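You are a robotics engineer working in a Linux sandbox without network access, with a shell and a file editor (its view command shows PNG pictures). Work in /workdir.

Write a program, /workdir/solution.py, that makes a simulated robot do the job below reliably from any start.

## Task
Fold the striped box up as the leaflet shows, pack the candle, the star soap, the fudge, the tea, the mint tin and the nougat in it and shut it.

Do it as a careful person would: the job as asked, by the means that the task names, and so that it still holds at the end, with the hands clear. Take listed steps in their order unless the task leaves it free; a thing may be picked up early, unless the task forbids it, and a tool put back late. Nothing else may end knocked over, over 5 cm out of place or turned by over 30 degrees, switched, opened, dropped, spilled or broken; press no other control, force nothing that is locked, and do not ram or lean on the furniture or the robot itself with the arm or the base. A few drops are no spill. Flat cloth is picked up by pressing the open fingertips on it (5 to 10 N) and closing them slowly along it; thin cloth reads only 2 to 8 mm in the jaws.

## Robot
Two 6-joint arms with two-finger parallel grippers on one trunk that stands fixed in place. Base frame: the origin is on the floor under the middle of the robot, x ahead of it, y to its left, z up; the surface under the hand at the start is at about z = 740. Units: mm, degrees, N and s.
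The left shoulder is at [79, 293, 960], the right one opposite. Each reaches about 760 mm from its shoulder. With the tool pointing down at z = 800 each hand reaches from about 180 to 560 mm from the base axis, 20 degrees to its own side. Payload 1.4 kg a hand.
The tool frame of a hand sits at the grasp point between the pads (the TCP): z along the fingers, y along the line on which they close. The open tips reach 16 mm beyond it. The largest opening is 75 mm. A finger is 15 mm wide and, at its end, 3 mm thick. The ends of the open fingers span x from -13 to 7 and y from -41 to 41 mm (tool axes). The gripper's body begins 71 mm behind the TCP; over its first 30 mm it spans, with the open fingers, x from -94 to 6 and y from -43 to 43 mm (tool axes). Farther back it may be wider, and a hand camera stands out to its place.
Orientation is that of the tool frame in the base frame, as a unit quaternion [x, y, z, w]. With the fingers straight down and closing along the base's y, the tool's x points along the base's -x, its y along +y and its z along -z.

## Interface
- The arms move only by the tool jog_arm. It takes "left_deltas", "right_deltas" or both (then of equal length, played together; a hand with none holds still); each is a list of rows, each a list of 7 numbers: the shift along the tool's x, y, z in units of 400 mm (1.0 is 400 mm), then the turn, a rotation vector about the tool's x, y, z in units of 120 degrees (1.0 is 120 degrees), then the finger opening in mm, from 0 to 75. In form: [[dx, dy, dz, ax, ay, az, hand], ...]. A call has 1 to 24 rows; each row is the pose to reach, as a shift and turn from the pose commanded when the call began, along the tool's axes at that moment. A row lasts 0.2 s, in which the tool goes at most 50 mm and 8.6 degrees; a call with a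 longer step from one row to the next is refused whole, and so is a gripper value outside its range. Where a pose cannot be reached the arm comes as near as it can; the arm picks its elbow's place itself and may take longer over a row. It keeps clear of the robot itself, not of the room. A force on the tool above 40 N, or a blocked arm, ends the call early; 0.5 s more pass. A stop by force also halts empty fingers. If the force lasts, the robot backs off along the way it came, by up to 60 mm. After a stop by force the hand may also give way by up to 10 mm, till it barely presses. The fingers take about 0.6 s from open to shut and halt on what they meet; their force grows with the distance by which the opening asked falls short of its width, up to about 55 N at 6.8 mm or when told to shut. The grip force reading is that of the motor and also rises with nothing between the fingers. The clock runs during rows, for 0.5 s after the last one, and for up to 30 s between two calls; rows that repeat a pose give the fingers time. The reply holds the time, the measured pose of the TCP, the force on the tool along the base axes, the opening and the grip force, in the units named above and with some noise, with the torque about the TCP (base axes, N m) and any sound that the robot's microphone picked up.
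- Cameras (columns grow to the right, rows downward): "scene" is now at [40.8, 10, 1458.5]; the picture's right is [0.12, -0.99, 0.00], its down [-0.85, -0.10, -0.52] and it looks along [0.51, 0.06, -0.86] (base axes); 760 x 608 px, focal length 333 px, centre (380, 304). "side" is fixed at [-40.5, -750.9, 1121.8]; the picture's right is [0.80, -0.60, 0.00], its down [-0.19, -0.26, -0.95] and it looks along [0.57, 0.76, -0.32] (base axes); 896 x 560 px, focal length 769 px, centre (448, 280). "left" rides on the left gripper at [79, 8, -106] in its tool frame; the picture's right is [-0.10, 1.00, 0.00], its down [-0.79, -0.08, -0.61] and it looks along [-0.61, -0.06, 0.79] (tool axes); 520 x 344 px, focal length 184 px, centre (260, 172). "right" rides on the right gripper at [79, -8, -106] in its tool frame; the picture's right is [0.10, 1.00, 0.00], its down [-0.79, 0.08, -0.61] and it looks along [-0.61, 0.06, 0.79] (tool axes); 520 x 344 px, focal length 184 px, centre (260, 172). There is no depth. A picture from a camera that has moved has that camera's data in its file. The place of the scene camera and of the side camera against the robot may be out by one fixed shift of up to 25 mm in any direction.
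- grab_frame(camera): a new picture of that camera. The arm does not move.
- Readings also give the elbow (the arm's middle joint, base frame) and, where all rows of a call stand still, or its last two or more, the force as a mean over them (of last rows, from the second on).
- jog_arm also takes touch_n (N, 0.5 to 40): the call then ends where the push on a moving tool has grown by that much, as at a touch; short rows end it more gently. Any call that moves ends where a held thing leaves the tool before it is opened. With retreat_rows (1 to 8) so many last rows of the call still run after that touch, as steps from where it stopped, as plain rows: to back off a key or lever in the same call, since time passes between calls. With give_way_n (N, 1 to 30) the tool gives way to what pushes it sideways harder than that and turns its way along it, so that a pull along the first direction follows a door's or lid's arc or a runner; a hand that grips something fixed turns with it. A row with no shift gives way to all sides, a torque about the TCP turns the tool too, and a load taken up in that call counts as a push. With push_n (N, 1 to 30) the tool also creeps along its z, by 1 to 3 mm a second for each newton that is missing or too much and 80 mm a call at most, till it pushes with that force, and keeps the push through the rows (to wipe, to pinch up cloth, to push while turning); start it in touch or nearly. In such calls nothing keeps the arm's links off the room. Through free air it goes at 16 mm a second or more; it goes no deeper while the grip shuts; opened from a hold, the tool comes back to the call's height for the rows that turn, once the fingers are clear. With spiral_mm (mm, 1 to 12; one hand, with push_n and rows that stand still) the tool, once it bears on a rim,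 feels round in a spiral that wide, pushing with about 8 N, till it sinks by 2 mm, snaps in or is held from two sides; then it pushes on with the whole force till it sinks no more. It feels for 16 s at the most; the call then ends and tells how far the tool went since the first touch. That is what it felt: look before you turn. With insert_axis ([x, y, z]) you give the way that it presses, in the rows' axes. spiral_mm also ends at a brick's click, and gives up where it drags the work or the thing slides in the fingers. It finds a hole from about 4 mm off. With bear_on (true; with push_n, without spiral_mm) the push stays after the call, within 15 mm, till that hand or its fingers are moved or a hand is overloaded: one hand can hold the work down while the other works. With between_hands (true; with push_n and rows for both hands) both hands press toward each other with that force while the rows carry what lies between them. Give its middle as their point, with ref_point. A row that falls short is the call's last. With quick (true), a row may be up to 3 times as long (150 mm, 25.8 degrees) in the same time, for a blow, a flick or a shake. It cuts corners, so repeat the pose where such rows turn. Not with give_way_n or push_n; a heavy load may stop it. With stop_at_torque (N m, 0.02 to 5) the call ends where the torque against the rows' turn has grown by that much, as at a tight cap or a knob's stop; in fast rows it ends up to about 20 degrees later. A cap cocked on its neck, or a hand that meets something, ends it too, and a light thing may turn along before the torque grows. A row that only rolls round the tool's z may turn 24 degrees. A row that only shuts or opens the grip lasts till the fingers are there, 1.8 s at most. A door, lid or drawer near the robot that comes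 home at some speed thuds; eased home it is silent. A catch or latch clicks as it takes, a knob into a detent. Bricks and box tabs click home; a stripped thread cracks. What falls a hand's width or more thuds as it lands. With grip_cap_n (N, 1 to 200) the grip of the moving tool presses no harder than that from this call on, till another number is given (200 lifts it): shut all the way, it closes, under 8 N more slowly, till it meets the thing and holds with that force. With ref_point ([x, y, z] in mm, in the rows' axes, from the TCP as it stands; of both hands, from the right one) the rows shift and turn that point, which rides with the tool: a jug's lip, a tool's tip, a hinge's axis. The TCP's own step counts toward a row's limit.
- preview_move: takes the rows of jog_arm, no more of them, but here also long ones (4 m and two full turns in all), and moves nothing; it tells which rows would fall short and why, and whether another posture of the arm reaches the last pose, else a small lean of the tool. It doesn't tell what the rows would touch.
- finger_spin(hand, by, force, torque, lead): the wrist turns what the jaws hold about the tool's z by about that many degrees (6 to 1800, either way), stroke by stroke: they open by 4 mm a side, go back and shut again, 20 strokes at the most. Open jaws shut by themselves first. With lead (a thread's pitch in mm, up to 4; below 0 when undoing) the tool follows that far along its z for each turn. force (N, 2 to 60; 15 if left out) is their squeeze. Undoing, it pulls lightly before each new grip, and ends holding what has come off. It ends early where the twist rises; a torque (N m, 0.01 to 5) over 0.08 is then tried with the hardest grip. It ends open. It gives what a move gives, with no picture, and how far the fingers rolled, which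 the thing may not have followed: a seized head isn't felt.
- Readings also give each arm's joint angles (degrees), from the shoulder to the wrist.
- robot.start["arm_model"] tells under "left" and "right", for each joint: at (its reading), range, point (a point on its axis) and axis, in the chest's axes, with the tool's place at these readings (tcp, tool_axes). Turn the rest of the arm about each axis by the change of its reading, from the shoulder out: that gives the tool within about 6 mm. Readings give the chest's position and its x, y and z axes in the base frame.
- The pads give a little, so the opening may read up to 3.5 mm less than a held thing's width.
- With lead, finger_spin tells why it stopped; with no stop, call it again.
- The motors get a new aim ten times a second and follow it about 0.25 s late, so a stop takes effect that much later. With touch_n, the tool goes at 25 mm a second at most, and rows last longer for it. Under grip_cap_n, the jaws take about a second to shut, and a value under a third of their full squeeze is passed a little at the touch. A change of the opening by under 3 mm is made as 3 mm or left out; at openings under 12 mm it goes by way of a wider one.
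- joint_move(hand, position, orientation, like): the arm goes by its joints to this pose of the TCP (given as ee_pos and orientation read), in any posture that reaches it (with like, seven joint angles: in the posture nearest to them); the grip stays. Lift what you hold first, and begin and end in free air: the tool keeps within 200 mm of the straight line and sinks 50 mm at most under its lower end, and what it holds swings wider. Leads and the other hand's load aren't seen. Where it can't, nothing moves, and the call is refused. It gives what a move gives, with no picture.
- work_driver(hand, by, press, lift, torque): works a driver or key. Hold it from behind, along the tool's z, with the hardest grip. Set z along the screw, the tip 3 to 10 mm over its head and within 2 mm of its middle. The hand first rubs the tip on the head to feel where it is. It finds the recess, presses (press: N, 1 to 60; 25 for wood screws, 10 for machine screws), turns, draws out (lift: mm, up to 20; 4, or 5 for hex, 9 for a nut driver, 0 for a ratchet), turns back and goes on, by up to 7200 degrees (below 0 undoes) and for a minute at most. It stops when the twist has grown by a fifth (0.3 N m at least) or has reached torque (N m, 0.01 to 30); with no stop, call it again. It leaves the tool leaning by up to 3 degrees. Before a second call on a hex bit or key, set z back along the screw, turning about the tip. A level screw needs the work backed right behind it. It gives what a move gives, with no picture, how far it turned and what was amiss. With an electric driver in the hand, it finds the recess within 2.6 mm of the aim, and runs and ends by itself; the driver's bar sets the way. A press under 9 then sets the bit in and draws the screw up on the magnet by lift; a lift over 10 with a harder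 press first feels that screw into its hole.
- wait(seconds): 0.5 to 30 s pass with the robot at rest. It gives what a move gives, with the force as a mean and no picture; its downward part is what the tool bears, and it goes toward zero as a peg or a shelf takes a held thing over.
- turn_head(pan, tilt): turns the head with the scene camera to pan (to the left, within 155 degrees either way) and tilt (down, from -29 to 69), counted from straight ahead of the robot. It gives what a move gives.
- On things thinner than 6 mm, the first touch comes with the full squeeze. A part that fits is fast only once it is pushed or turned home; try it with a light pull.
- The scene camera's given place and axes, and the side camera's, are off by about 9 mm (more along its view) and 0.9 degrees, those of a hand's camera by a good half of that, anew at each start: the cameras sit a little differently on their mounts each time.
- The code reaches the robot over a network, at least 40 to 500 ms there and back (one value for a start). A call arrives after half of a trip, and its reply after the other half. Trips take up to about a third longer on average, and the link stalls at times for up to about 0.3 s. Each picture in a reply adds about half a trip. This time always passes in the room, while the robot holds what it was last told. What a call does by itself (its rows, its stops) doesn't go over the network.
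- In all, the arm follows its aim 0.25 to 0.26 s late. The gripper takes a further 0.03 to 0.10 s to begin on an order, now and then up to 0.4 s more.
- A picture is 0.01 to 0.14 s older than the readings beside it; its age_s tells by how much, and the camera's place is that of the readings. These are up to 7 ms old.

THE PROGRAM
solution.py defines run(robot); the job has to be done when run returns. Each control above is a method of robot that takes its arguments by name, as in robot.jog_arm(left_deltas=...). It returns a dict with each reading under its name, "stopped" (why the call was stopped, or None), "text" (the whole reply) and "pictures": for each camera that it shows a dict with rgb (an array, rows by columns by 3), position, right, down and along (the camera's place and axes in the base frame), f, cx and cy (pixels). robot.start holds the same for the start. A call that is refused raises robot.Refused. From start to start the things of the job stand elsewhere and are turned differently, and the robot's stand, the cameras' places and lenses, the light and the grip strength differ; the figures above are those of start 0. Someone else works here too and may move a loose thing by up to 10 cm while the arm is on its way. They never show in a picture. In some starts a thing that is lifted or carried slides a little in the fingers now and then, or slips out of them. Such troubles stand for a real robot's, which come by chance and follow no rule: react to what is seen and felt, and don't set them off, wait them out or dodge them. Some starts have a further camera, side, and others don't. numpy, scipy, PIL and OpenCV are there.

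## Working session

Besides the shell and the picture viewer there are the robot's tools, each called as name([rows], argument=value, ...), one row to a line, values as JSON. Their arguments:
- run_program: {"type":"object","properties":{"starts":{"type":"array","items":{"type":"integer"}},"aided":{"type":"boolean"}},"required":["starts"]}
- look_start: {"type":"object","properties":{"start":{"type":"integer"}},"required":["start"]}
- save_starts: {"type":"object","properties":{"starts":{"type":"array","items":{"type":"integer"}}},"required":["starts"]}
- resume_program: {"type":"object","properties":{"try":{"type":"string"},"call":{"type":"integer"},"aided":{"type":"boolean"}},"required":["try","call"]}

Start 0 reads:
t: 0.0
left_ee_pos: [357.8, 170.0, 952.4]
left_orientation: [0.001, 1.0, 0.0, 0.004]
left_wrist_force: [0.2, 1.1, 1.0]
left_torque: [0.02, 0.0, -0.04]
left_width: 75.0
left_grasp_force: 0.1
left_joint angles: [20.9, 20.4, 0.0, 86.6, 72.5, 90.1, 20.8]
left_elbow: [165.1, 259.8, 1207.1]
right_ee_pos: [326.5, -75.3, 952.7]
right_orientation: [-0.003, 1.0, 0.001, 0.004]
right_wrist_force: [0.3, -0.1, 0.3]
right_torque: [0.02, -0.01, 0.02]
right_width: 75.0
right_grasp_force: 0.0
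right_joint angles: [35.9, 24.5, 0.0, 80.9, 74.2, 90.1, 35.6]
right_elbow: [165.0, -223.8, 1200.1]
chest position: [-0.3, 0.2, 960.2]
chest axes: [[1.0, 0.0004, 0.0], [-0.0004, 1.0, 0.0], [0.0, 0.0, 1.0]]
head pan, tilt: [6.6, 58.9]
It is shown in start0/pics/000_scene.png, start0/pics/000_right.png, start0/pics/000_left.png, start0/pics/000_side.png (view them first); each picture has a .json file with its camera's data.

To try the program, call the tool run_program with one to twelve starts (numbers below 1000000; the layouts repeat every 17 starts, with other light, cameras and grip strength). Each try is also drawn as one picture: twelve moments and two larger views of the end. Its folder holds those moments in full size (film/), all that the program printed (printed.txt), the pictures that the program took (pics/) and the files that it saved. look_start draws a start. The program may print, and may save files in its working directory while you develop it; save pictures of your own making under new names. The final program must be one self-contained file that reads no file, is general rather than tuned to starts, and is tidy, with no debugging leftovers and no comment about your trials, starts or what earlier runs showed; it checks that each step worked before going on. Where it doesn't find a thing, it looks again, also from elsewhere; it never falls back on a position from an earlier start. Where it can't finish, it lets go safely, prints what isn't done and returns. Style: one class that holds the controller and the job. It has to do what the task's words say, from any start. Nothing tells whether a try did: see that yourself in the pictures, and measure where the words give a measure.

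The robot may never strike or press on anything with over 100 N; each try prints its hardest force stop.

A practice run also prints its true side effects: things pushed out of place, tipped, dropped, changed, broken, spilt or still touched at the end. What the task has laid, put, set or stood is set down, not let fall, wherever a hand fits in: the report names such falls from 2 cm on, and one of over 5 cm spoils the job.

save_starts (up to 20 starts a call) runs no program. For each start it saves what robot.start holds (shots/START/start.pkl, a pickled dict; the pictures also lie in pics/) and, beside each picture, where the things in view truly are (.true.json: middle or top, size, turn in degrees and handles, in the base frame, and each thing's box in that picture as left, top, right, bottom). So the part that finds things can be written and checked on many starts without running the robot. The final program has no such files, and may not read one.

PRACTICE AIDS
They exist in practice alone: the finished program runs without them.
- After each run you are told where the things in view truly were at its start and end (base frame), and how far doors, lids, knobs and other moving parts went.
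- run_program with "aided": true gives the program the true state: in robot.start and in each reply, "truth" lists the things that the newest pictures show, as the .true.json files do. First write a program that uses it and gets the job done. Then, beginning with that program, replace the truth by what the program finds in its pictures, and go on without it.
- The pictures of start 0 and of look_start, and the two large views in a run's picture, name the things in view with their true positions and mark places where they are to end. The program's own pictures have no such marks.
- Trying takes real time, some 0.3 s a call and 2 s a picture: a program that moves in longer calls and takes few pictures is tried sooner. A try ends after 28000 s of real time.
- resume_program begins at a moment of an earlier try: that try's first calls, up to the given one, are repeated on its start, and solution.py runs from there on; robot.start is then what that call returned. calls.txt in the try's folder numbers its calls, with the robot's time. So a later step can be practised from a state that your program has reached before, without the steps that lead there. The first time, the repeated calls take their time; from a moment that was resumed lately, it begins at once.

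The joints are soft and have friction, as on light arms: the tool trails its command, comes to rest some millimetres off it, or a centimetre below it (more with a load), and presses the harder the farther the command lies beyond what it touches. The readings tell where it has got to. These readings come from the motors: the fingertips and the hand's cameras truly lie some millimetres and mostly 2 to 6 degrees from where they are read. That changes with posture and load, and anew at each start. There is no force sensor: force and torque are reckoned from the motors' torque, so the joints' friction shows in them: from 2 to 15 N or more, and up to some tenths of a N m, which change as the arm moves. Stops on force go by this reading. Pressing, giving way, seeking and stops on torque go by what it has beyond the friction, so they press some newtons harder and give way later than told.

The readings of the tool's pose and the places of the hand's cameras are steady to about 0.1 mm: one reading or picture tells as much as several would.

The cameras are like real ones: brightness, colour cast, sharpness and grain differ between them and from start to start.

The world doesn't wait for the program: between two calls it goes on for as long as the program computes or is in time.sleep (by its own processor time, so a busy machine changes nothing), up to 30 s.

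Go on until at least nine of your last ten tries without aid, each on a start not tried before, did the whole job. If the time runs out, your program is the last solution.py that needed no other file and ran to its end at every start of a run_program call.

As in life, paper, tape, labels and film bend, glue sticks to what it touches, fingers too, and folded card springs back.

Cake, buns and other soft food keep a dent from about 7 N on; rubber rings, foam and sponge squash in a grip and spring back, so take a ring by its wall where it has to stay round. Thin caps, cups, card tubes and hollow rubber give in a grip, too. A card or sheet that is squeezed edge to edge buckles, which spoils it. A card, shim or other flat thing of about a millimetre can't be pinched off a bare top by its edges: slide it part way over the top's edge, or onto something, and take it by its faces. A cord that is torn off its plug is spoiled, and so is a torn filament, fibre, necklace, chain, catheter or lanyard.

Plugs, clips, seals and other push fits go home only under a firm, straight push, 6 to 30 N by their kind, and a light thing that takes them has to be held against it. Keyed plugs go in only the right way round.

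```bash
cd /workdir; ls -laR . | head -100; nproc; free -g; python3 -V
```

```text
.:
total 16
drwxr-xr-x  4 agent agent 4096 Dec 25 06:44 .
drwxr-xr-x 22 root  root  4096 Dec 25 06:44 ..
drwxr-xr-x  2 agent agent 4096 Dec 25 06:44 pics
drwxr-xr-x  3 agent agent 4096 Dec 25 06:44 start0

./pics:
total 8
drwxr-xr-x 2 agent agent 4096 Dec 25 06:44 .
drwxr-xr-x 4 agent agent 4096 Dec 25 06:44 ..

./start0:
total 12
drwxr-xr-x 3 agent agent 4096 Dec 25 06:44 .
drwxr-xr-x 4 agent agent 4096 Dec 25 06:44 ..
drwxr-xr-x 2 agent agent 4096 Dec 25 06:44 pics

./start0/pics:
total 1996
drwxr-xr-x 2 agent agent   4096 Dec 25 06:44 .
drwxr-xr-x 3 agent agent   4096 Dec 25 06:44 ..
-rw-r--r-- 1 agent agent    194 Jan  1  1970 000_left.json
-rw-r--r-- 1 agent agent 290586 Jan  1  1970 000_left.png
-rw-r--r-- 1 agent agent    196 Jan  1  1970 000_right.json
-rw-r--r-- 1 agent agent 262283 Jan  1  1970 000_right.png
-rw-r--r-- 1 agent agent    193 Jan  1  1970 000_scene.json
-rw-r--r-- 1 agent agent 641530 Jan  1  1970 000_scene.png
-rw-r--r-- 1 agent agent    196 Jan  1  1970 000_side.json
-rw-r--r-- 1 agent agent 815395 Jan  1  1970 000_side.png
2
               total        used        free      shared  buff/cache   available
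Mem:               3           0           3           0           0           3
Swap:              0           0           0
Python 3.13.15
```

View /workdir/start0/pics/000_scene.png

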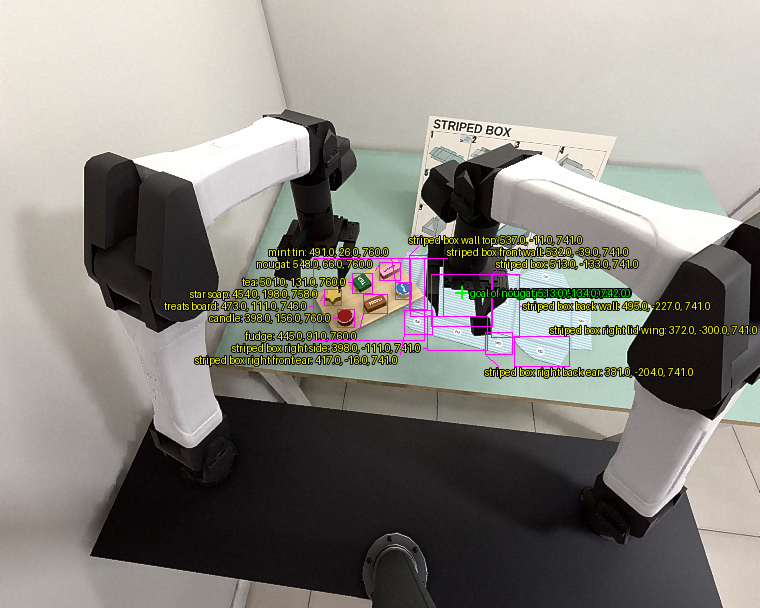

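View /workdir/start0/pics/000_right.png

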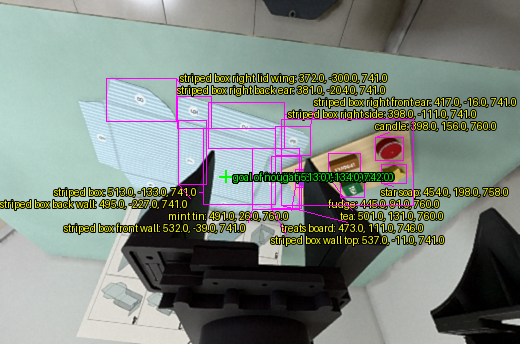

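View /workdir/start0/pics/000_left.png

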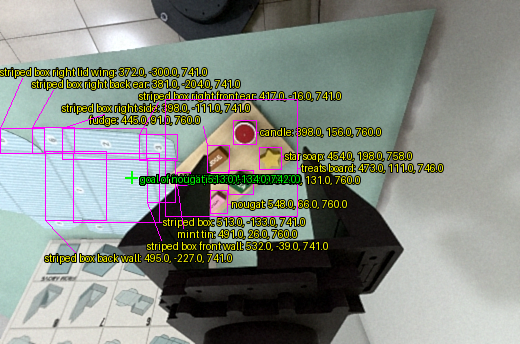

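View /workdir/start0/pics/000_side.png

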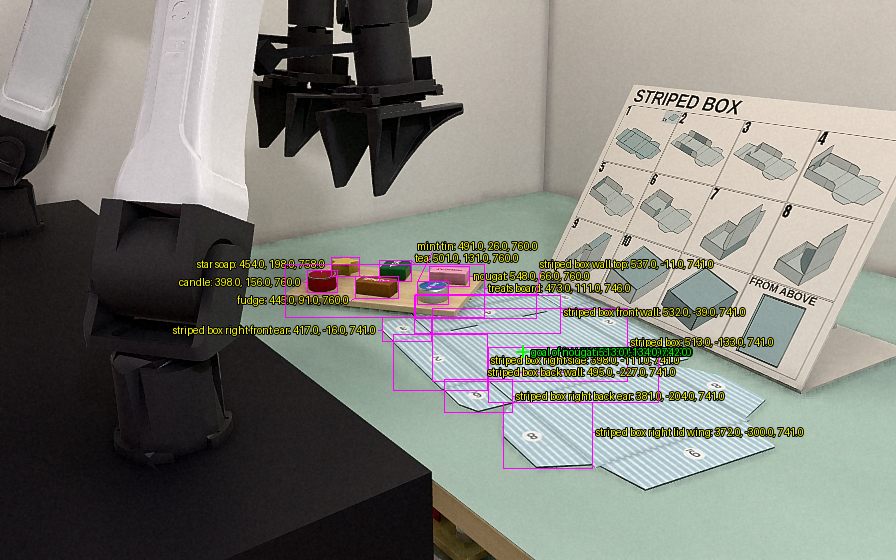

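save_starts(starts=[0,1,2,3,4,5,6,7,8,9,10,11,12,13,14,15,16])

```text
shots/0: start.pkl, pics/000_scene.true.json, pics/000_right.true.json, pics/000_left.true.json, pics/000_side.true.json
shots/1: start.pkl, pics/000_scene.true.json, pics/000_right.true.json, pics/000_left.true.json, pics/000_side.true.json
shots/2: start.pkl, pics/000_scene.true.json, pics/000_right.true.json, pics/000_left.true.json, pics/000_side.true.json
shots/3: start.pkl, pics/000_scene.true.json, pics/000_right.true.json, pics/000_left.true.json, pics/000_side.true.json
shots/4: start.pkl, pics/000_scene.true.json, pics/000_right.true.json, pics/000_left.true.json, pics/000_side.true.json
shots/5: start.pkl, pics/000_scene.true.json, pics/000_right.true.json, pics/000_left.true.json, pics/000_side.true.json
shots/6: start.pkl, pics/000_scene.true.json, pics/000_right.true.json, pics/000_left.true.json, pics/000_side.true.json
shots/7: start.pkl, pics/000_scene.true.json, pics/000_right.true.json, pics/000_left.true.json, pics/000_side.true.json
shots/8: start.pkl, pics/000_scene.true.json, pics/000_right.true.json, pics/000_left.true.json, pics/000_side.true.json
shots/9: start.pkl, pics/000_scene.true.json, pics/000_right.true.json, pics/000_left.true.json, pics/000_side.true.json
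shots/10: start.pkl, pics/000_scene.true.json, pics/000_right.true.json, pics/000_left.true.json, pics/000_side.true.json
shots/11: start.pkl, pics/000_scene.true.json, pics/000_right.true.json, pics/000_left.true.json, pics/000_side.true.json
shots/12: start.pkl, pics/000_scene.true.json, pics/000_right.true.json, pics/000_left.true.json, pics/000_side.true.json
shots/13: start.pkl, pics/000_scene.true.json, pics/000_right.true.json, pics/000_left.true.json, pics/000_side.true.json
shots/14: start.pkl, pics/000_scene.true.json, pics/000_right.true.json, pics/000_left.true.json, pics/000_side.true.json
shots/15: start.pkl, pics/000_scene.true.json, pics/000_right.true.json, pics/000_left.true.json, pics/000_side.true.json
shots/16: start.pkl, pics/000_scene.true.json, pics/000_right.true.json, pics/000_left.true.json, pics/000_side.true.json
```

```bash
cd /workdir; cat start0/pics/*.json; python3 -c "import cv2, scipy, numpy; print(cv2.__version__, scipy.__version__, numpy.__version__)"; pip list 2>/dev/null
```

```text
{"position": [277.6, 179.0, 1058.2], "right": [0.1, 0.995, -0.0023], "down": [0.7823, -0.0772, 0.6181], "along": [0.6148, -0.0636, -0.7861], "f": 184.0, "cx": 260.0, "cy": 172.0, "age_s": 0.042}{"position": [246.2, -84.1, 1058.4], "right": [-0.1029, 0.9947, -0.0006], "down": [0.7834, 0.0814, 0.6161], "along": [0.6129, 0.063, -0.7876], "f": 184.0, "cx": 260.0, "cy": 172.0, "age_s": 0.033}{"position": [40.8, 10.0, 1458.5], "right": [0.115, -0.9934, 0.0], "down": [-0.8505, -0.0984, -0.5167], "along": [0.5133, 0.0594, -0.8562], "f": 333.1, "cx": 380.0, "cy": 304.0, "age_s": 0.029}{"position": [-40.5, -750.9, 1121.8], "right": [0.8019, -0.5975, 0.0], "down": [-0.1926, -0.2585, -0.9466], "along": [0.5656, 0.7591, -0.3224], "f": 769.3, "cx": 448.0, "cy": 280.0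, "age_s": 0.08}4.12.0 1.16.1 2.3.5
```

```bash
cd /workdir; ls shots/0 shots/0/pics; python3 - <<'E'
import json,pickle
for c in ['scene','right','left','side']:
    d=json.load(open(f'shots/0/pics/000_{c}.true.json'))
    print(c)
    for t in d if isinstance(d,list) else d.items(): print('  ',t)
s=pickle.load(open('shots/0/start.pkl','rb'))
for k,v in s.items():
    if k!='pictures': print(k,':',v)
print({k:list(v.keys()) for k,v in s['pictures'].items()})
E
```

```text
shots/0:
pics
start.pkl

shots/0/pics:
000_left.json
000_left.png
000_left.true.json
000_right.json
000_right.png
000_right.true.json
000_scene.json
000_scene.png
000_scene.true.json
000_side.json
000_side.png
000_side.true.json
scene
   ('time_s', 0.0)
   ('things', [{'name': 'striped box', 'centre': [513.0, -133.0, 741.0], 'size': [182.0, 139.0, 2.0], 'yaw': 169.0, 'tilt': 0, 'foot_top_z': [740.0, 742.0], 'box': [431, 274, 492, 326]}, {'name': 'candle', 'centre': [398.0, 156.0, 760.0], 'size': [37.0, 37.0, 20.0], 'yaw': 40.0, 'tilt': 1, 'foot_top_z': [750.0, 770.0], 'box': [337, 309, 354, 327]}, {'name': 'striped box inside', 'top': [513.0, -134.0, 742.0], 'size': [156.0, 106.0], 'yaw': 169.0}, {'name': 'star soap', 'centre': [454.0, 198.0, 758.0], 'size': [44.0, 42.0, 18.0], 'yaw': 27.0, 'tilt': 1, 'foot_top_z': [749.0, 768.0], 'box': [324, 289, 341, 305]}, {'name': 'fudge', 'centre': [445.0, 91.0, 760.0], 'size': [52.0, 26.0, 19.0], 'yaw': 123.0, 'tilt': 1, 'foot_top_z': [750.0, 770.0], 'box': [363, 294, 387, 313]}, {'name': 'tea', 'centre': [501.0, 131.0, 760.0], 'size': [38.0, 38.0, 20.0], 'yaw': 42.0, 'tilt': 1, 'foot_top_z': [750.0, 770.0], 'box': [352, 273, 372, 293]}, {'name': 'mint tin', 'centre': [491.0, 26.0, 760.0], 'size': [39.0, 39.0, 18.0], 'yaw': 24.0, 'tilt': 1, 'foot_top_z': [751.0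, 769.0], 'box': [395, 282, 411, 299]}, {'name': 'nougat', 'centre': [548.0, 66.0, 760.0], 'size': [52.0, 24.0, 18.0], 'yaw': 130.0, 'tilt': 1, 'foot_top_z': [751.0, 769.0], 'box': [379, 262, 400, 280]}, {'name': 'striped box right side', 'centre': [398.0, -111.0, 741.0], 'moves': 'turns', 'axis': [0.19, 0.98, 0.0], 'pivot': [424.0, -116.0, 741.0], 'now': 0.0, 'shut_open': [90.0, 0.0], 'box': [427, 316, 487, 350]}, {'name': 'striped box right front ear', 'centre': [417.0, -16.0, 741.0], 'handles': [[426.0, 5.0, 741.0]], 'moves': 'turns', 'axis': [0.98, -0.19, 0.0], 'pivot': [411.0, -45.0, 741.0], 'now': -0.0, 'shut_open': [90.0, 0.0], 'box': [404, 310, 432, 334]}, {'name': 'treats board', 'centre': [473.0, 111.0, 746.0], 'size': [140.0, 240.0, 9.0], 'yaw': 36.0, 'tilt': 1, 'foot_top_z': [740.0, 752.0], 'box': [313, 258, 424, 340]}, {'name': 'striped box right back ear', 'centre': [381.0, -204.0, 741.0], 'handles': [[381.0, -226.0, 741.0]], 'moves': 'turns', 'axis': [-0.98, 0.19, 0.0], 'pivot': [385.0, -177.0, 741.0], 'now': 0.0, 'shut_open': [90.0, 0.0], 'box': [485, 332, 512, 354]}, {'name': 'striped box front wall', 'centre': [532.0, -39.0, 741.0], 'moves': 'turns', 'axis': [0.98, -0.19, 0.0], 'pivot': [527.0, -65.0, 741.0], 'now': -0.0, 'shut_open': [90.0, 0.0], 'box': [410, 258, 443, 316]}, {'name': 'striped box wall top', 'centre': [537.0, -11.0, 741.0], 'moves': 'turns', 'axis': [0.98, -0.19, 0.0], 'pivot': [536.0, -14.0, 741.0], 'now': -0.0, 'shut_open': [90.0, 0.0], 'box': [409, 255, 427, 309]}, {'name': 'striped box back wall', 'centre': [495.0, -227.0, 741.0], 'moves': 'turns', 'axis': [-0.98, 0.19, 0.0], 'pivot': [500.0, -201.0, 741.0], 'now': 0.0, 'shut_open': [90.0, 0.0], 'box': [491, 274, 519, 337]}, {'name': 'striped box right lid wing', 'centre': [372.0,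 -300.0, 741.0], 'handles': [[352.0, -310.0, 741.0]], 'moves': 'turns', 'axis': [0.19, 0.98, 0.0], 'pivot': [392.0, -301.0, 741.0], 'now': 0.0, 'shut_open': [90.0, 0.0], 'box': [514, 336, 569, 366]}])
right
   ('time_s', 0.0)
   ('things', [{'name': 'striped box', 'centre': [513.0, -133.0, 741.0], 'size': [182.0, 139.0, 2.0], 'yaw': 169.0, 'tilt': 0, 'foot_top_z': [740.0, 742.0], 'box': [203, 128, 275, 204]}, {'name': 'candle', 'centre': [398.0, 156.0, 760.0], 'size': [37.0, 37.0, 20.0], 'yaw': 40.0, 'tilt': 1, 'foot_top_z': [750.0, 770.0], 'box': [375, 137, 403, 160]}, {'name': 'striped box inside', 'top': [513.0, -134.0, 742.0], 'size': [156.0, 106.0], 'yaw': 169.0}, {'name': 'star soap', 'centre': [454.0, 198.0, 758.0], 'size': [44.0, 42.0, 18.0], 'yaw': 27.0, 'tilt': 1, 'foot_top_z': [749.0, 768.0], 'box': [381, 164, 406, 183]}, {'name': 'fudge', 'centre': [445.0, 91.0, 760.0], 'size': [52.0, 26.0, 19.0], 'yaw': 123.0, 'tilt': 1, 'foot_top_z': [750.0, 770.0], 'box': [328, 153, 360, 176]}, {'name': 'tea', 'centre': [501.0, 131.0, 760.0], 'size': [38.0, 38.0, 20.0], 'yaw': 42.0, 'tilt': 1, 'foot_top_z': [750.0, 770.0], 'box': [340, 176, 364, 197]}, {'name': 'mint tin', 'centre': [491.0, 26.0, 760.0], 'size': [39.0, 39.0, 18.0], 'yaw': 24.0, 'tilt': 1, 'foot_top_z': [751.0, 769.0], 'box': [295, 169, 303, 187]}, {'name': 'nougat', 'centre': [548.0, 66.0, 760.0], 'size': [52.0, 24.0, 18.0], 'yaw': 130.0, 'tilt': 1, 'foot_top_z': [751.0, 769.0]}, {'name': 'striped box right side', 'centre': [398.0, -111.0, 741.0], 'moves': 'turns', 'axis': [0.19, 0.98, 0.0], 'pivot': [424.0, -116.0, 741.0], 'now': 0.0, 'shut_open': [90.0, 0.0], 'box': [208, 102, 284, 148]}, {'name': 'striped box right front ear', 'centre': [417.0, -16.0, 741.0], 'handles': [[426.0, 5.0, 741.0]], 'moves': 'turns',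 'axis': [0.98, -0.19, 0.0], 'pivot': [411.0, -45.0, 741.0], 'now': -0.0, 'shut_open': [90.0, 0.0], 'box': [275, 126, 310, 155]}, {'name': 'treats board', 'centre': [473.0, 111.0, 746.0], 'size': [140.0, 240.0, 9.0], 'yaw': 36.0, 'tilt': 1, 'foot_top_z': [740.0, 752.0], 'box': [281, 119, 413, 205]}, {'name': 'striped box right back ear', 'centre': [381.0, -204.0, 741.0], 'handles': [[381.0, -226.0, 741.0]], 'moves': 'turns', 'axis': [-0.98, 0.19, 0.0], 'pivot': [385.0, -177.0, 741.0], 'now': 0.0, 'shut_open': [90.0, 0.0], 'box': [177, 96, 211, 128]}, {'name': 'striped box front wall', 'centre': [532.0, -39.0, 741.0], 'moves': 'turns', 'axis': [0.98, -0.19, 0.0], 'pivot': [527.0, -65.0, 741.0], 'now': -0.0, 'shut_open': [90.0, 0.0], 'box': [252, 148, 299, 209]}, {'name': 'striped box wall top', 'centre': [537.0, -11.0, 741.0], 'moves': 'turns', 'axis': [0.98, -0.19, 0.0], 'pivot': [536.0, -14.0, 741.0], 'now': -0.0, 'shut_open': [90.0, 0.0], 'box': [271, 156, 301, 208]}, {'name': 'striped box back wall', 'centre': [495.0, -227.0, 741.0], 'moves': 'turns', 'axis': [-0.98, 0.19, 0.0], 'pivot': [500.0, -201.0, 741.0], 'now': 0.0, 'shut_open': [90.0, 0.0], 'box': [178, 120, 206, 184]}, {'name': 'striped box right lid wing', 'centre': [372.0, -300.0, 741.0], 'handles': [[352.0, -310.0, 741.0]], 'moves': 'turns', 'axis': [0.19, 0.98, 0.0], 'pivot': [392.0, -301.0, 741.0], 'now': 0.0, 'shut_open': [90.0, 0.0], 'box': [106, 78, 176, 121]}])
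left
   ('time_s', 0.0)
   ('things', [{'name': 'striped box', 'centre': [513.0, -133.0, 741.0], 'size': [182.0, 139.0, 2.0], 'yaw': 169.0, 'tilt': 0, 'foot_top_z': [740.0, 742.0], 'box': [73, 153, 159, 222]}, {'name': 'candle', 'centre': [398.0, 156.0, 760.0], 'size': [37.0, 37.0, 20.0], 'yaw': 40.0, 'tilt': 1, 'foot_top_z': [750.0, 770.0], 'box': [233, 120, 256, 144]}, {'name': 'striped box inside', 'top': [513.0, -134.0, 742.0], 'size': [156.0, 106.0], 'yaw': 169.0}, {'name': 'star soap', 'centre': [454.0, 198.0, 758.0], 'size': [44.0, 42.0, 18.0], 'yaw': 27.0, 'tilt': 1, 'foot_top_z': [749.0, 768.0], 'box': [259, 147, 281, 169]}, {'name': 'fudge', 'centre': [445.0, 91.0, 760.0], 'size': [52.0, 26.0, 19.0], 'yaw': 123.0, 'tilt': 1, 'foot_top_z': [750.0, 770.0], 'box': [207, 145, 229, 172]}, {'name': 'tea', 'centre': [501.0, 131.0, 760.0], 'size': [38.0, 38.0, 20.0], 'yaw': 42.0, 'tilt': 1, 'foot_top_z': [750.0, 770.0], 'box': [228, 170, 253, 194]}, {'name': 'mint tin', 'centre': [491.0, 26.0, 760.0], 'size': [39.0, 39.0, 18.0], 'yaw': 24.0, 'tilt': 1, 'foot_top_z': [751.0, 769.0], 'box': [177, 172, 190, 185]}, {'name': 'nougat', 'centre': [548.0, 66.0, 760.0], 'size': [52.0, 24.0, 18.0], 'yaw': 130.0, 'tilt': 1, 'foot_top_z': [751.0, 769.0], 'box': [210, 190, 227, 213]}, {'name': 'striped box right side', 'centre': [398.0, -111.0, 741.0], 'moves': 'turns', 'axis': [0.19, 0.98, 0.0], 'pivot': [424.0, -116.0, 741.0], 'now': 0.0, 'shut_open': [90.0, 0.0], 'box': [62, 128, 146, 159]}, {'name': 'striped box right front ear', 'centre': [417.0, -16.0, 741.0], 'handles': [[426.0, 5.0, 741.0]], 'moves': 'turns', 'axis': [0.98, -0.19, 0.0], 'pivot': [411.0, -45.0, 741.0], 'now': -0.0, 'shut_open': [90.0, 0.0], 'box': [139, 134, 177, 160]}, {'name': 'treats board', 'centre': [473.0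, 111.0, 746.0], 'size': [140.0, 240.0, 9.0], 'yaw': 36.0, 'tilt': 1, 'foot_top_z': [740.0, 752.0], 'box': [165, 99, 297, 216]}, {'name': 'striped box right back ear', 'centre': [381.0, -204.0, 741.0], 'handles': [[381.0, -226.0, 741.0]], 'moves': 'turns', 'axis': [-0.98, 0.19, 0.0], 'pivot': [385.0, -177.0, 741.0], 'now': 0.0, 'shut_open': [90.0, 0.0], 'box': [32, 127, 74, 153]}, {'name': 'striped box front wall', 'centre': [532.0, -39.0, 741.0], 'moves': 'turns', 'axis': [0.98, -0.19, 0.0], 'pivot': [527.0, -65.0, 741.0], 'now': -0.0, 'shut_open': [90.0, 0.0], 'box': [147, 158, 175, 202]}, {'name': 'striped box wall top', 'centre': [537.0, -11.0, 741.0], 'moves': 'turns', 'axis': [0.98, -0.19, 0.0], 'pivot': [536.0, -14.0, 741.0], 'now': -0.0, 'shut_open': [90.0, 0.0]}, {'name': 'striped box back wall', 'centre': [495.0, -227.0, 741.0], 'moves': 'turns', 'axis': [-0.98, 0.19, 0.0], 'pivot': [500.0, -201.0, 741.0], 'now': 0.0, 'shut_open': [90.0, 0.0], 'box': [45, 151, 106, 220]}, {'name': 'striped box right lid wing', 'centre': [372.0, -300.0, 741.0], 'handles': [[352.0, -310.0, 741.0]], 'moves': 'turns', 'axis': [0.19, 0.98, 0.0], 'pivot': [392.0, -301.0, 741.0], 'now': 0.0, 'shut_open': [90.0, 0.0], 'box': [0, 128, 44, 153]}])
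side
   ('time_s', 0.0)
   ('things', [{'name': 'striped box', 'centre': [513.0, -133.0, 741.0], 'size': [182.0, 139.0, 2.0], 'yaw': 169.0, 'tilt': 0, 'foot_top_z': [740.0, 742.0], 'box': [432, 308, 627, 381]}, {'name': 'candle', 'centre': [398.0, 156.0, 760.0], 'size': [37.0, 37.0, 20.0], 'yaw': 40.0, 'tilt': 1, 'foot_top_z': [750.0, 770.0], 'box': [307, 270, 337, 292]}, {'name': 'striped box inside', 'top': [513.0, -134.0, 742.0], 'size': [156.0, 106.0], 'yaw': 169.0}, {'name': 'star soap', 'centre': [454.0, 198.0, 758.0], 'size': [44.0, 42.0, 18.0], 'yaw': 27.0, 'tilt': 1, 'foot_top_z': [749.0, 768.0], 'box': [331, 257, 359, 276]}, {'name': 'fudge', 'centre': [445.0, 91.0, 760.0], 'size': [52.0, 26.0, 19.0], 'yaw': 123.0, 'tilt': 1, 'foot_top_z': [750.0, 770.0], 'box': [355, 276, 398, 298]}, {'name': 'tea', 'centre': [501.0, 131.0, 760.0], 'size': [38.0, 38.0, 20.0], 'yaw': 42.0, 'tilt': 1, 'foot_top_z': [750.0, 770.0], 'box': [379, 260, 411, 281]}, {'name': 'mint tin', 'centre': [491.0, 26.0, 760.0], 'size': [39.0, 39.0, 18.0], 'yaw': 24.0, 'tilt': 1, 'foot_top_z': [751.0, 769.0], 'box': [417, 281, 448, 304]}, {'name': 'nougat', 'centre': [548.0, 66.0, 760.0], 'size': [52.0, 24.0, 18.0], 'yaw': 130.0, 'tilt': 1, 'foot_top_z': [751.0, 769.0], 'box': [429, 266, 469, 286]}, {'name': 'striped box right side', 'centre': [398.0, -111.0, 741.0], 'moves': 'turns', 'axis': [0.19, 0.98, 0.0], 'pivot': [424.0, -116.0, 741.0], 'now': 0.0, 'shut_open': [90.0, 0.0], 'box': [393, 334, 487, 390]}, {'name': 'striped box right front ear', 'centre': [417.0, -16.0, 741.0], 'handles': [[426.0, 5.0, 741.0]], 'moves': 'turns', 'axis': [0.98, -0.19, 0.0], 'pivot': [411.0, -45.0, 741.0], 'now': -0.0, 'shut_open': [90.0, 0.0], 'box': [382, 317, 431, 341]}, {'name': 'treats board', 'centre': [473.0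, 111.0, 746.0], 'size': [140.0, 240.0, 9.0], 'yaw': 36.0, 'tilt': 1, 'foot_top_z': [740.0, 752.0], 'box': [285, 264, 484, 317]}, {'name': 'striped box right back ear', 'centre': [381.0, -204.0, 741.0], 'handles': [[381.0, -226.0, 741.0]], 'moves': 'turns', 'axis': [-0.98, 0.19, 0.0], 'pivot': [385.0, -177.0, 741.0], 'now': 0.0, 'shut_open': [90.0, 0.0], 'box': [444, 379, 512, 412]}, {'name': 'striped box front wall', 'centre': [532.0, -39.0, 741.0], 'moves': 'turns', 'axis': [0.98, -0.19, 0.0], 'pivot': [527.0, -65.0, 741.0], 'now': -0.0, 'shut_open': [90.0, 0.0], 'box': [414, 295, 560, 333]}, {'name': 'striped box wall top', 'centre': [537.0, -11.0, 741.0], 'moves': 'turns', 'axis': [0.98, -0.19, 0.0], 'pivot': [536.0, -14.0, 741.0], 'now': -0.0, 'shut_open': [90.0, 0.0], 'box': [415, 294, 536, 318]}, {'name': 'striped box back wall', 'centre': [495.0, -227.0, 741.0], 'moves': 'turns', 'axis': [-0.98, 0.19, 0.0], 'pivot': [500.0, -201.0, 741.0], 'now': 0.0, 'shut_open': [90.0, 0.0], 'box': [488, 347, 658, 402]}, {'name': 'striped box right lid wing', 'centre': [372.0, -300.0, 741.0], 'handles': [[352.0, -310.0, 741.0]], 'moves': 'turns', 'axis': [0.19, 0.98, 0.0], 'pivot': [392.0, -301.0, 741.0], 'now': 0.0, 'shut_open': [90.0, 0.0], 'box': [503, 402, 592, 468]}])
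stopped : None
text : t: 0.0
left_ee_pos: [357.8, 170.0, 952.4]
left_orientation: [0.001, 1.0, 0.0, 0.004]
left_wrist_force: [0.2, 1.1, 1.0]
left_torque: [0.02, 0.0, -0.04]
left_width: 75.0
left_grasp_force: 0.1
left_joint angles: [20.9, 20.4, 0.0, 86.6, 72.5, 90.1, 20.8]
left_elbow: [165.1, 259.8, 1207.1]
right_ee_pos: [326.5, -75.3, 952.7]
right_orientation: [-0.003, 1.0, 0.001, 0.004]
right_wrist_force: [0.3, -0.1, 0.3]
right_torque: [0.02, -0.01, 0.02]
right_width: 75.0
right_grasp_force: 0.0
right_joint angles: [35.9, 24.5, 0.0, 80.9, 74.2, 90.1, 35.6]
right_elbow: [165.0, -223.8, 1200.1]
chest position: [-0.3, 0.2, 960.2]
chest axes: [[1.0, 0.0004, 0.0], [-0.0004, 1.0, 0.0], [0.0, 0.0, 1.0]]
head pan, tilt: [6.6, 58.9]
t : 0.0
left_ee_pos : [357.8, 170.0, 952.4]
left_orientation : [0.001, 1.0, 0.0, 0.004]
left_wrist_force : [0.2, 1.1, 1.0]
left_torque : [0.02, 0.0, -0.04]
left_width : 75.0
left_grasp_force : 0.1
left_joint angles : [20.9, 20.4, 0.0, 86.6, 72.5, 90.1, 20.8]
left_elbow : [165.1, 259.8, 1207.1]
right_ee_pos : [326.5, -75.3, 952.7]
right_orientation : [-0.003, 1.0, 0.001, 0.004]
right_wrist_force : [0.3, -0.1, 0.3]
right_torque : [0.02, -0.01, 0.02]
right_width : 75.0
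right_grasp_force : 0.0
right_joint angles : [35.9, 24.5, 0.0, 80.9, 74.2, 90.1, 35.6]
right_elbow : [165.0, -223.8, 1200.1]
chest position : [-0.3, 0.2, 960.2]
chest axes : [[1.0, 0.0004, 0.0], [-0.0004, 1.0, 0.0], [0.0, 0.0, 1.0]]
head pan, tilt : [6.6, 58.9]
arm_model : {'left': {'at': [20.91, 20.42, 0.0, 86.62, 72.49, 90.14, 20.75], 'range': [[-148.0, 173.0], [-88.0, 118.0], [0.0, 0.0], [2.0, 175.0], [-88.0, 88.0], [2.0, 178.0], [-118.0, 118.0]], 'point': [[60.0, 300.0, -40.9], [78.7, 292.8, 0.0], [78.7, 292.8, 0.0], [164.7, 260.0, 247.4], [399.9, 170.1, 233.0], [437.4, 155.8, 159.3], [400.8, 169.9, 123.7]], 'axis': [[0.0, 0.0, -1.0], [0.3569, 0.9341, 0.0], [0.0, 0.0, 0.0], [0.3569, 0.9341, 0.0], [0.3569, 0.9341, 0.0], [0.9341, -0.3569, 0.0081], [-0.0085, 0.0007, 1.0]], 'slides': [False, False, False, False, False, False, False], 'tcp': [357.9, 169.9, -7.7], 'tool_axes': [[-1.0, 0.0028, -0.0085], [0.0028, 1.0, -0.0007], [0.0085, -0.0007, -1.0]]}, 'right': {'at': [35.93, 24.51, 0.0, 80.88, 74.24, 90.1, 35.65], 'range': [[-148.0, 173.0], [-88.0, 118.0], [0.0, 0.0], [2.0, 175.0], [-88.0, 88.0], [2.0, 178.0], [-118.0, 118.0]], 'point': [[60.0, -300.0, -40.9], [76.2, -288.2, 0.0], [76.2, -288.2, 0.0], [164.9, -224.0, 240.2], [369.0, -76.0, 233.1], [401.4, -52.6, 159.3], [369.6, -75.6, 123.8]], 'axis': [[0.0, 0.0, 1.0], [-0.5869, 0.8097, 0.0], [0.0, 0.0, 0.0], [-0.5869, 0.8097, 0.0], [-0.5869, 0.8097, 0.0], [-0.8097, -0.5869, -0.0066], [0.0064, 0.0024, -1.0]], 'slides': [False, False, False, False, False, False, False], 'tcp': [326.5, -75.6, -7.5], 'tool_axes': [[-1.0, -0.005, -0.0064], [-0.005, 1.0, 0.0024], [0.0064, 0.0024, -1.0]]}}
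{'scene': ['position', 'right', 'down', 'along', 'f', 'cx', 'cy', 'age_s', 'rgb'], 'right': ['position', 'right', 'down', 'along', 'f', 'cx', 'cy', 'age_s', 'rgb'], 'left': ['position', 'right', 'down', 'along', 'f', 'cx', 'cy', 'age_s', 'rgb'], 'side': ['position', 'right', 'down', 'along', 'f', 'cx', 'cy', 'age_s', 'rgb']}
```

View /workdir/shots/0/pics/000_side.png

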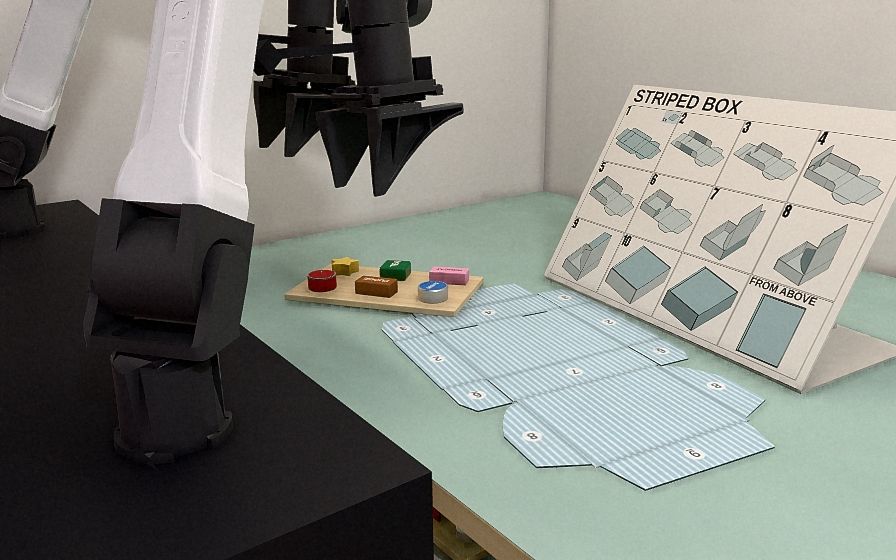

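```bash
cd /workdir; mkdir -p v; python3 - <<'E'
import cv2, numpy as np
im=cv2.imread('shots/0/pics/000_side.png')
cv2.imwrite('v/a.png',cv2.resize(im[70:400,530:896],None,fx=3.5,fy=3.5,interpolation=cv2.INTER_CUBIC))
cv2.imwrite('v/b.png',cv2.resize(im[250:500,370:790],None,fx=3.2,fy=3.2,interpolation=cv2.INTER_CUBIC))
ims=[cv2.imread(f'shots/{i}/pics/000_side.png') for i in range(17)]
print([i.shape for i in ims])
ims=[cv2.resize(i,(560,350),interpolation=cv2.INTER_AREA) for i in ims]
ims.append(ims[0]*0)
cv2.imwrite('v/c.png',np.vstack([np.hstack(ims[3*r:3*r+3]) for r in range(3)]))
cv2.imwrite('v/d.png',np.vstack([np.hstack(ims[3*r:3*r+3]) for r in range(3,6)]))
import json
for i in range(17):
    T={}
    for c in ['scene','right','left','side']:
        for t in json.load(open(f'shots/{i}/pics/000_{c}.true.json'))['things']: T[t['name']]=t
    print(i,[ (k,v.get('centre'),v.get('size'),v.get('yaw')) for k,v in T.items() if 'moves' not in v and ('box' in k or 'board' in k)], [k for k,v in T.items() if 'moves' not in v and not('box' in k or 'board' in k)])
E
```

```text
[(560, 896, 3), (560, 896, 3), (560, 896, 3), (560, 896, 3), (560, 896, 3), (560, 896, 3), (560, 896, 3), (560, 896, 3), (560, 896, 3), (560, 896, 3), (560, 896, 3), (560, 896, 3), (560, 896, 3), (560, 896, 3), (560, 896, 3), (560, 896, 3), (560, 896, 3)]
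0 [('striped box', [513.0, -133.0, 741.0], [182.0, 139.0, 2.0], 169.0), ('striped box inside', None, [156.0, 106.0], 169.0), ('treats board', [473.0, 111.0, 746.0], [140.0, 240.0, 9.0], 36.0)] ['candle', 'star soap', 'fudge', 'tea', 'mint tin', 'nougat']
1 [('striped box', [318.0, -116.0, 741.0], [182.0, 139.0, 2.0], -157.0), ('striped box inside', None, [156.0, 106.0], -157.0), ('treats board', [455.0, 192.0, 744.0], [140.0, 240.0, 9.0], 95.0)] ['candle', 'star soap', 'fudge', 'tea', 'mint tin', 'nougat']
2 [('striped box', [506.0, -108.0, 741.0], [182.0, 139.0, 2.0], 166.0), ('striped box inside', None, [156.0, 106.0], 166.0), ('treats board', [467.0, 169.0, 746.0], [140.0, 240.0, 9.0], 154.0)] ['candle', 'star soap', 'fudge', 'tea', 'mint tin', 'nougat']
3 [('striped box', [464.0, -308.0, 741.0], [182.0, 139.0, 2.0], 26.0), ('striped box inside', None, [156.0, 106.0], 26.0), ('treats board', [408.0, 112.0, 744.0], [140.0, 240.0, 9.0], -94.0)] ['candle', 'star soap', 'fudge', 'tea', 'mint tin', 'nougat']
4 [('striped box', [337.0, -166.0, 741.0], [182.0, 139.0, 2.0], -174.0), ('striped box inside', None, [156.0, 106.0], -174.0), ('treats board', [309.0, 207.0, 744.0], [140.0, 240.0, 9.0], 173.0)] ['candle', 'star soap', 'fudge', 'tea', 'mint tin', 'nougat']
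5 [('striped box', [468.0, -316.0, 741.0], [182.0, 139.0, 2.0], -153.0), ('striped box inside', None, [156.0, 106.0], -153.0), ('treats board', [581.0, 130.0, 744.0], [140.0, 240.0, 9.0], 67.0)] ['candle', 'star soap', 'fudge', 'tea', 'mint tin', 'nougat']
6 [('striped box', [351.0, -184.0, 741.0], [182.0, 139.0, 2.0], -153.0), ('striped box inside', None, [156.0, 106.0], -153.0), ('treats board', [473.0, 117.0, 744.0], [140.0, 240.0, 9.0], -158.0)] ['candle', 'star soap', 'fudge', 'tea', 'mint tin', 'nougat']
7 [('striped box', [445.0, -248.0, 741.0], [182.0, 139.0, 2.0], 142.0), ('striped box inside', None, [156.0, 106.0], 142.0), ('treats board', [418.0, 87.0, 744.0], [140.0, 240.0, 9.0], -132.0)] ['candle', 'star soap', 'fudge', 'tea', 'mint tin', 'nougat']
8 [('striped box', [539.0, -227.0, 741.0], [182.0, 139.0, 2.0], 149.0), ('striped box inside', None, [156.0, 106.0], 149.0), ('treats board', [431.0, 117.0, 744.0], [140.0, 240.0, 9.0], -151.0)] ['candle', 'star soap', 'fudge', 'tea', 'mint tin', 'nougat']
9 [('striped box', [375.0, -199.0, 741.0], [182.0, 139.0, 2.0], 161.0), ('striped box inside', None, [156.0, 106.0], 161.0), ('treats board', [411.0, 141.0, 744.0], [140.0, 240.0, 9.0], 97.0)] ['candle', 'star soap', 'fudge', 'tea', 'mint tin', 'nougat']
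10 [('striped box', [390.0, -81.0, 741.0], [182.0, 139.0, 2.0], -157.0), ('striped box inside', None, [156.0, 106.0], -157.0), ('treats board', [367.0, 201.0, 746.0], [140.0, 240.0, 9.0], 33.0)] ['candle', 'star soap', 'fudge', 'tea', 'mint tin', 'nougat']
11 [('striped box', [440.0, -150.0, 741.0], [182.0, 139.0, 2.0], -149.0), ('striped box inside', None, [156.0, 106.0], -149.0), ('treats board', [413.0, 130.0, 744.0], [140.0, 240.0, 9.0], -104.0)] ['candle', 'star soap', 'fudge', 'tea', 'mint tin', 'nougat']
12 [('striped box', [349.0, -190.0, 741.0], [182.0, 139.0, 2.0], 172.0), ('striped box inside', None, [156.0, 106.0], 172.0), ('treats board', [477.0, 157.0, 744.0], [140.0, 240.0, 9.0], 22.0)] ['candle', 'star soap', 'fudge', 'tea', 'mint tin', 'nougat']
13 [('striped box', [333.0, -111.0, 741.0], [182.0, 139.0, 2.0], 169.0), ('striped box inside', None, [156.0, 106.0], 169.0), ('treats board', [288.0, 263.0, 744.0], [140.0, 240.0, 9.0], -21.0)] ['candle', 'star soap', 'fudge', 'tea', 'mint tin', 'nougat']
14 [('striped box', [359.0, -146.0, 741.0], [182.0, 139.0, 2.0], 141.0), ('striped box inside', None, [156.0, 106.0], 141.0), ('treats board', [394.0, 162.0, 746.0], [140.0, 240.0, 9.0], 39.0)] ['candle', 'star soap', 'fudge', 'tea', 'mint tin', 'nougat']
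15 [('striped box', [266.0, -249.0, 741.0], [182.0, 139.0, 2.0], 173.0), ('striped box inside', None, [156.0, 106.0], 173.0), ('treats board', [345.0, 101.0, 744.0], [140.0, 240.0, 9.0], 15.0)] ['candle', 'star soap', 'fudge', 'tea', 'mint tin', 'nougat']
16 [('striped box', [325.0, -103.0, 741.0], [182.0, 139.0, 2.0], 167.0), ('striped box inside', None, [156.0, 106.0], 167.0), ('treats board', [413.0, 146.0, 746.0], [140.0, 240.0, 9.0], -8.0)] ['candle', 'star soap', 'fudge', 'tea', 'mint tin', 'nougat']
```

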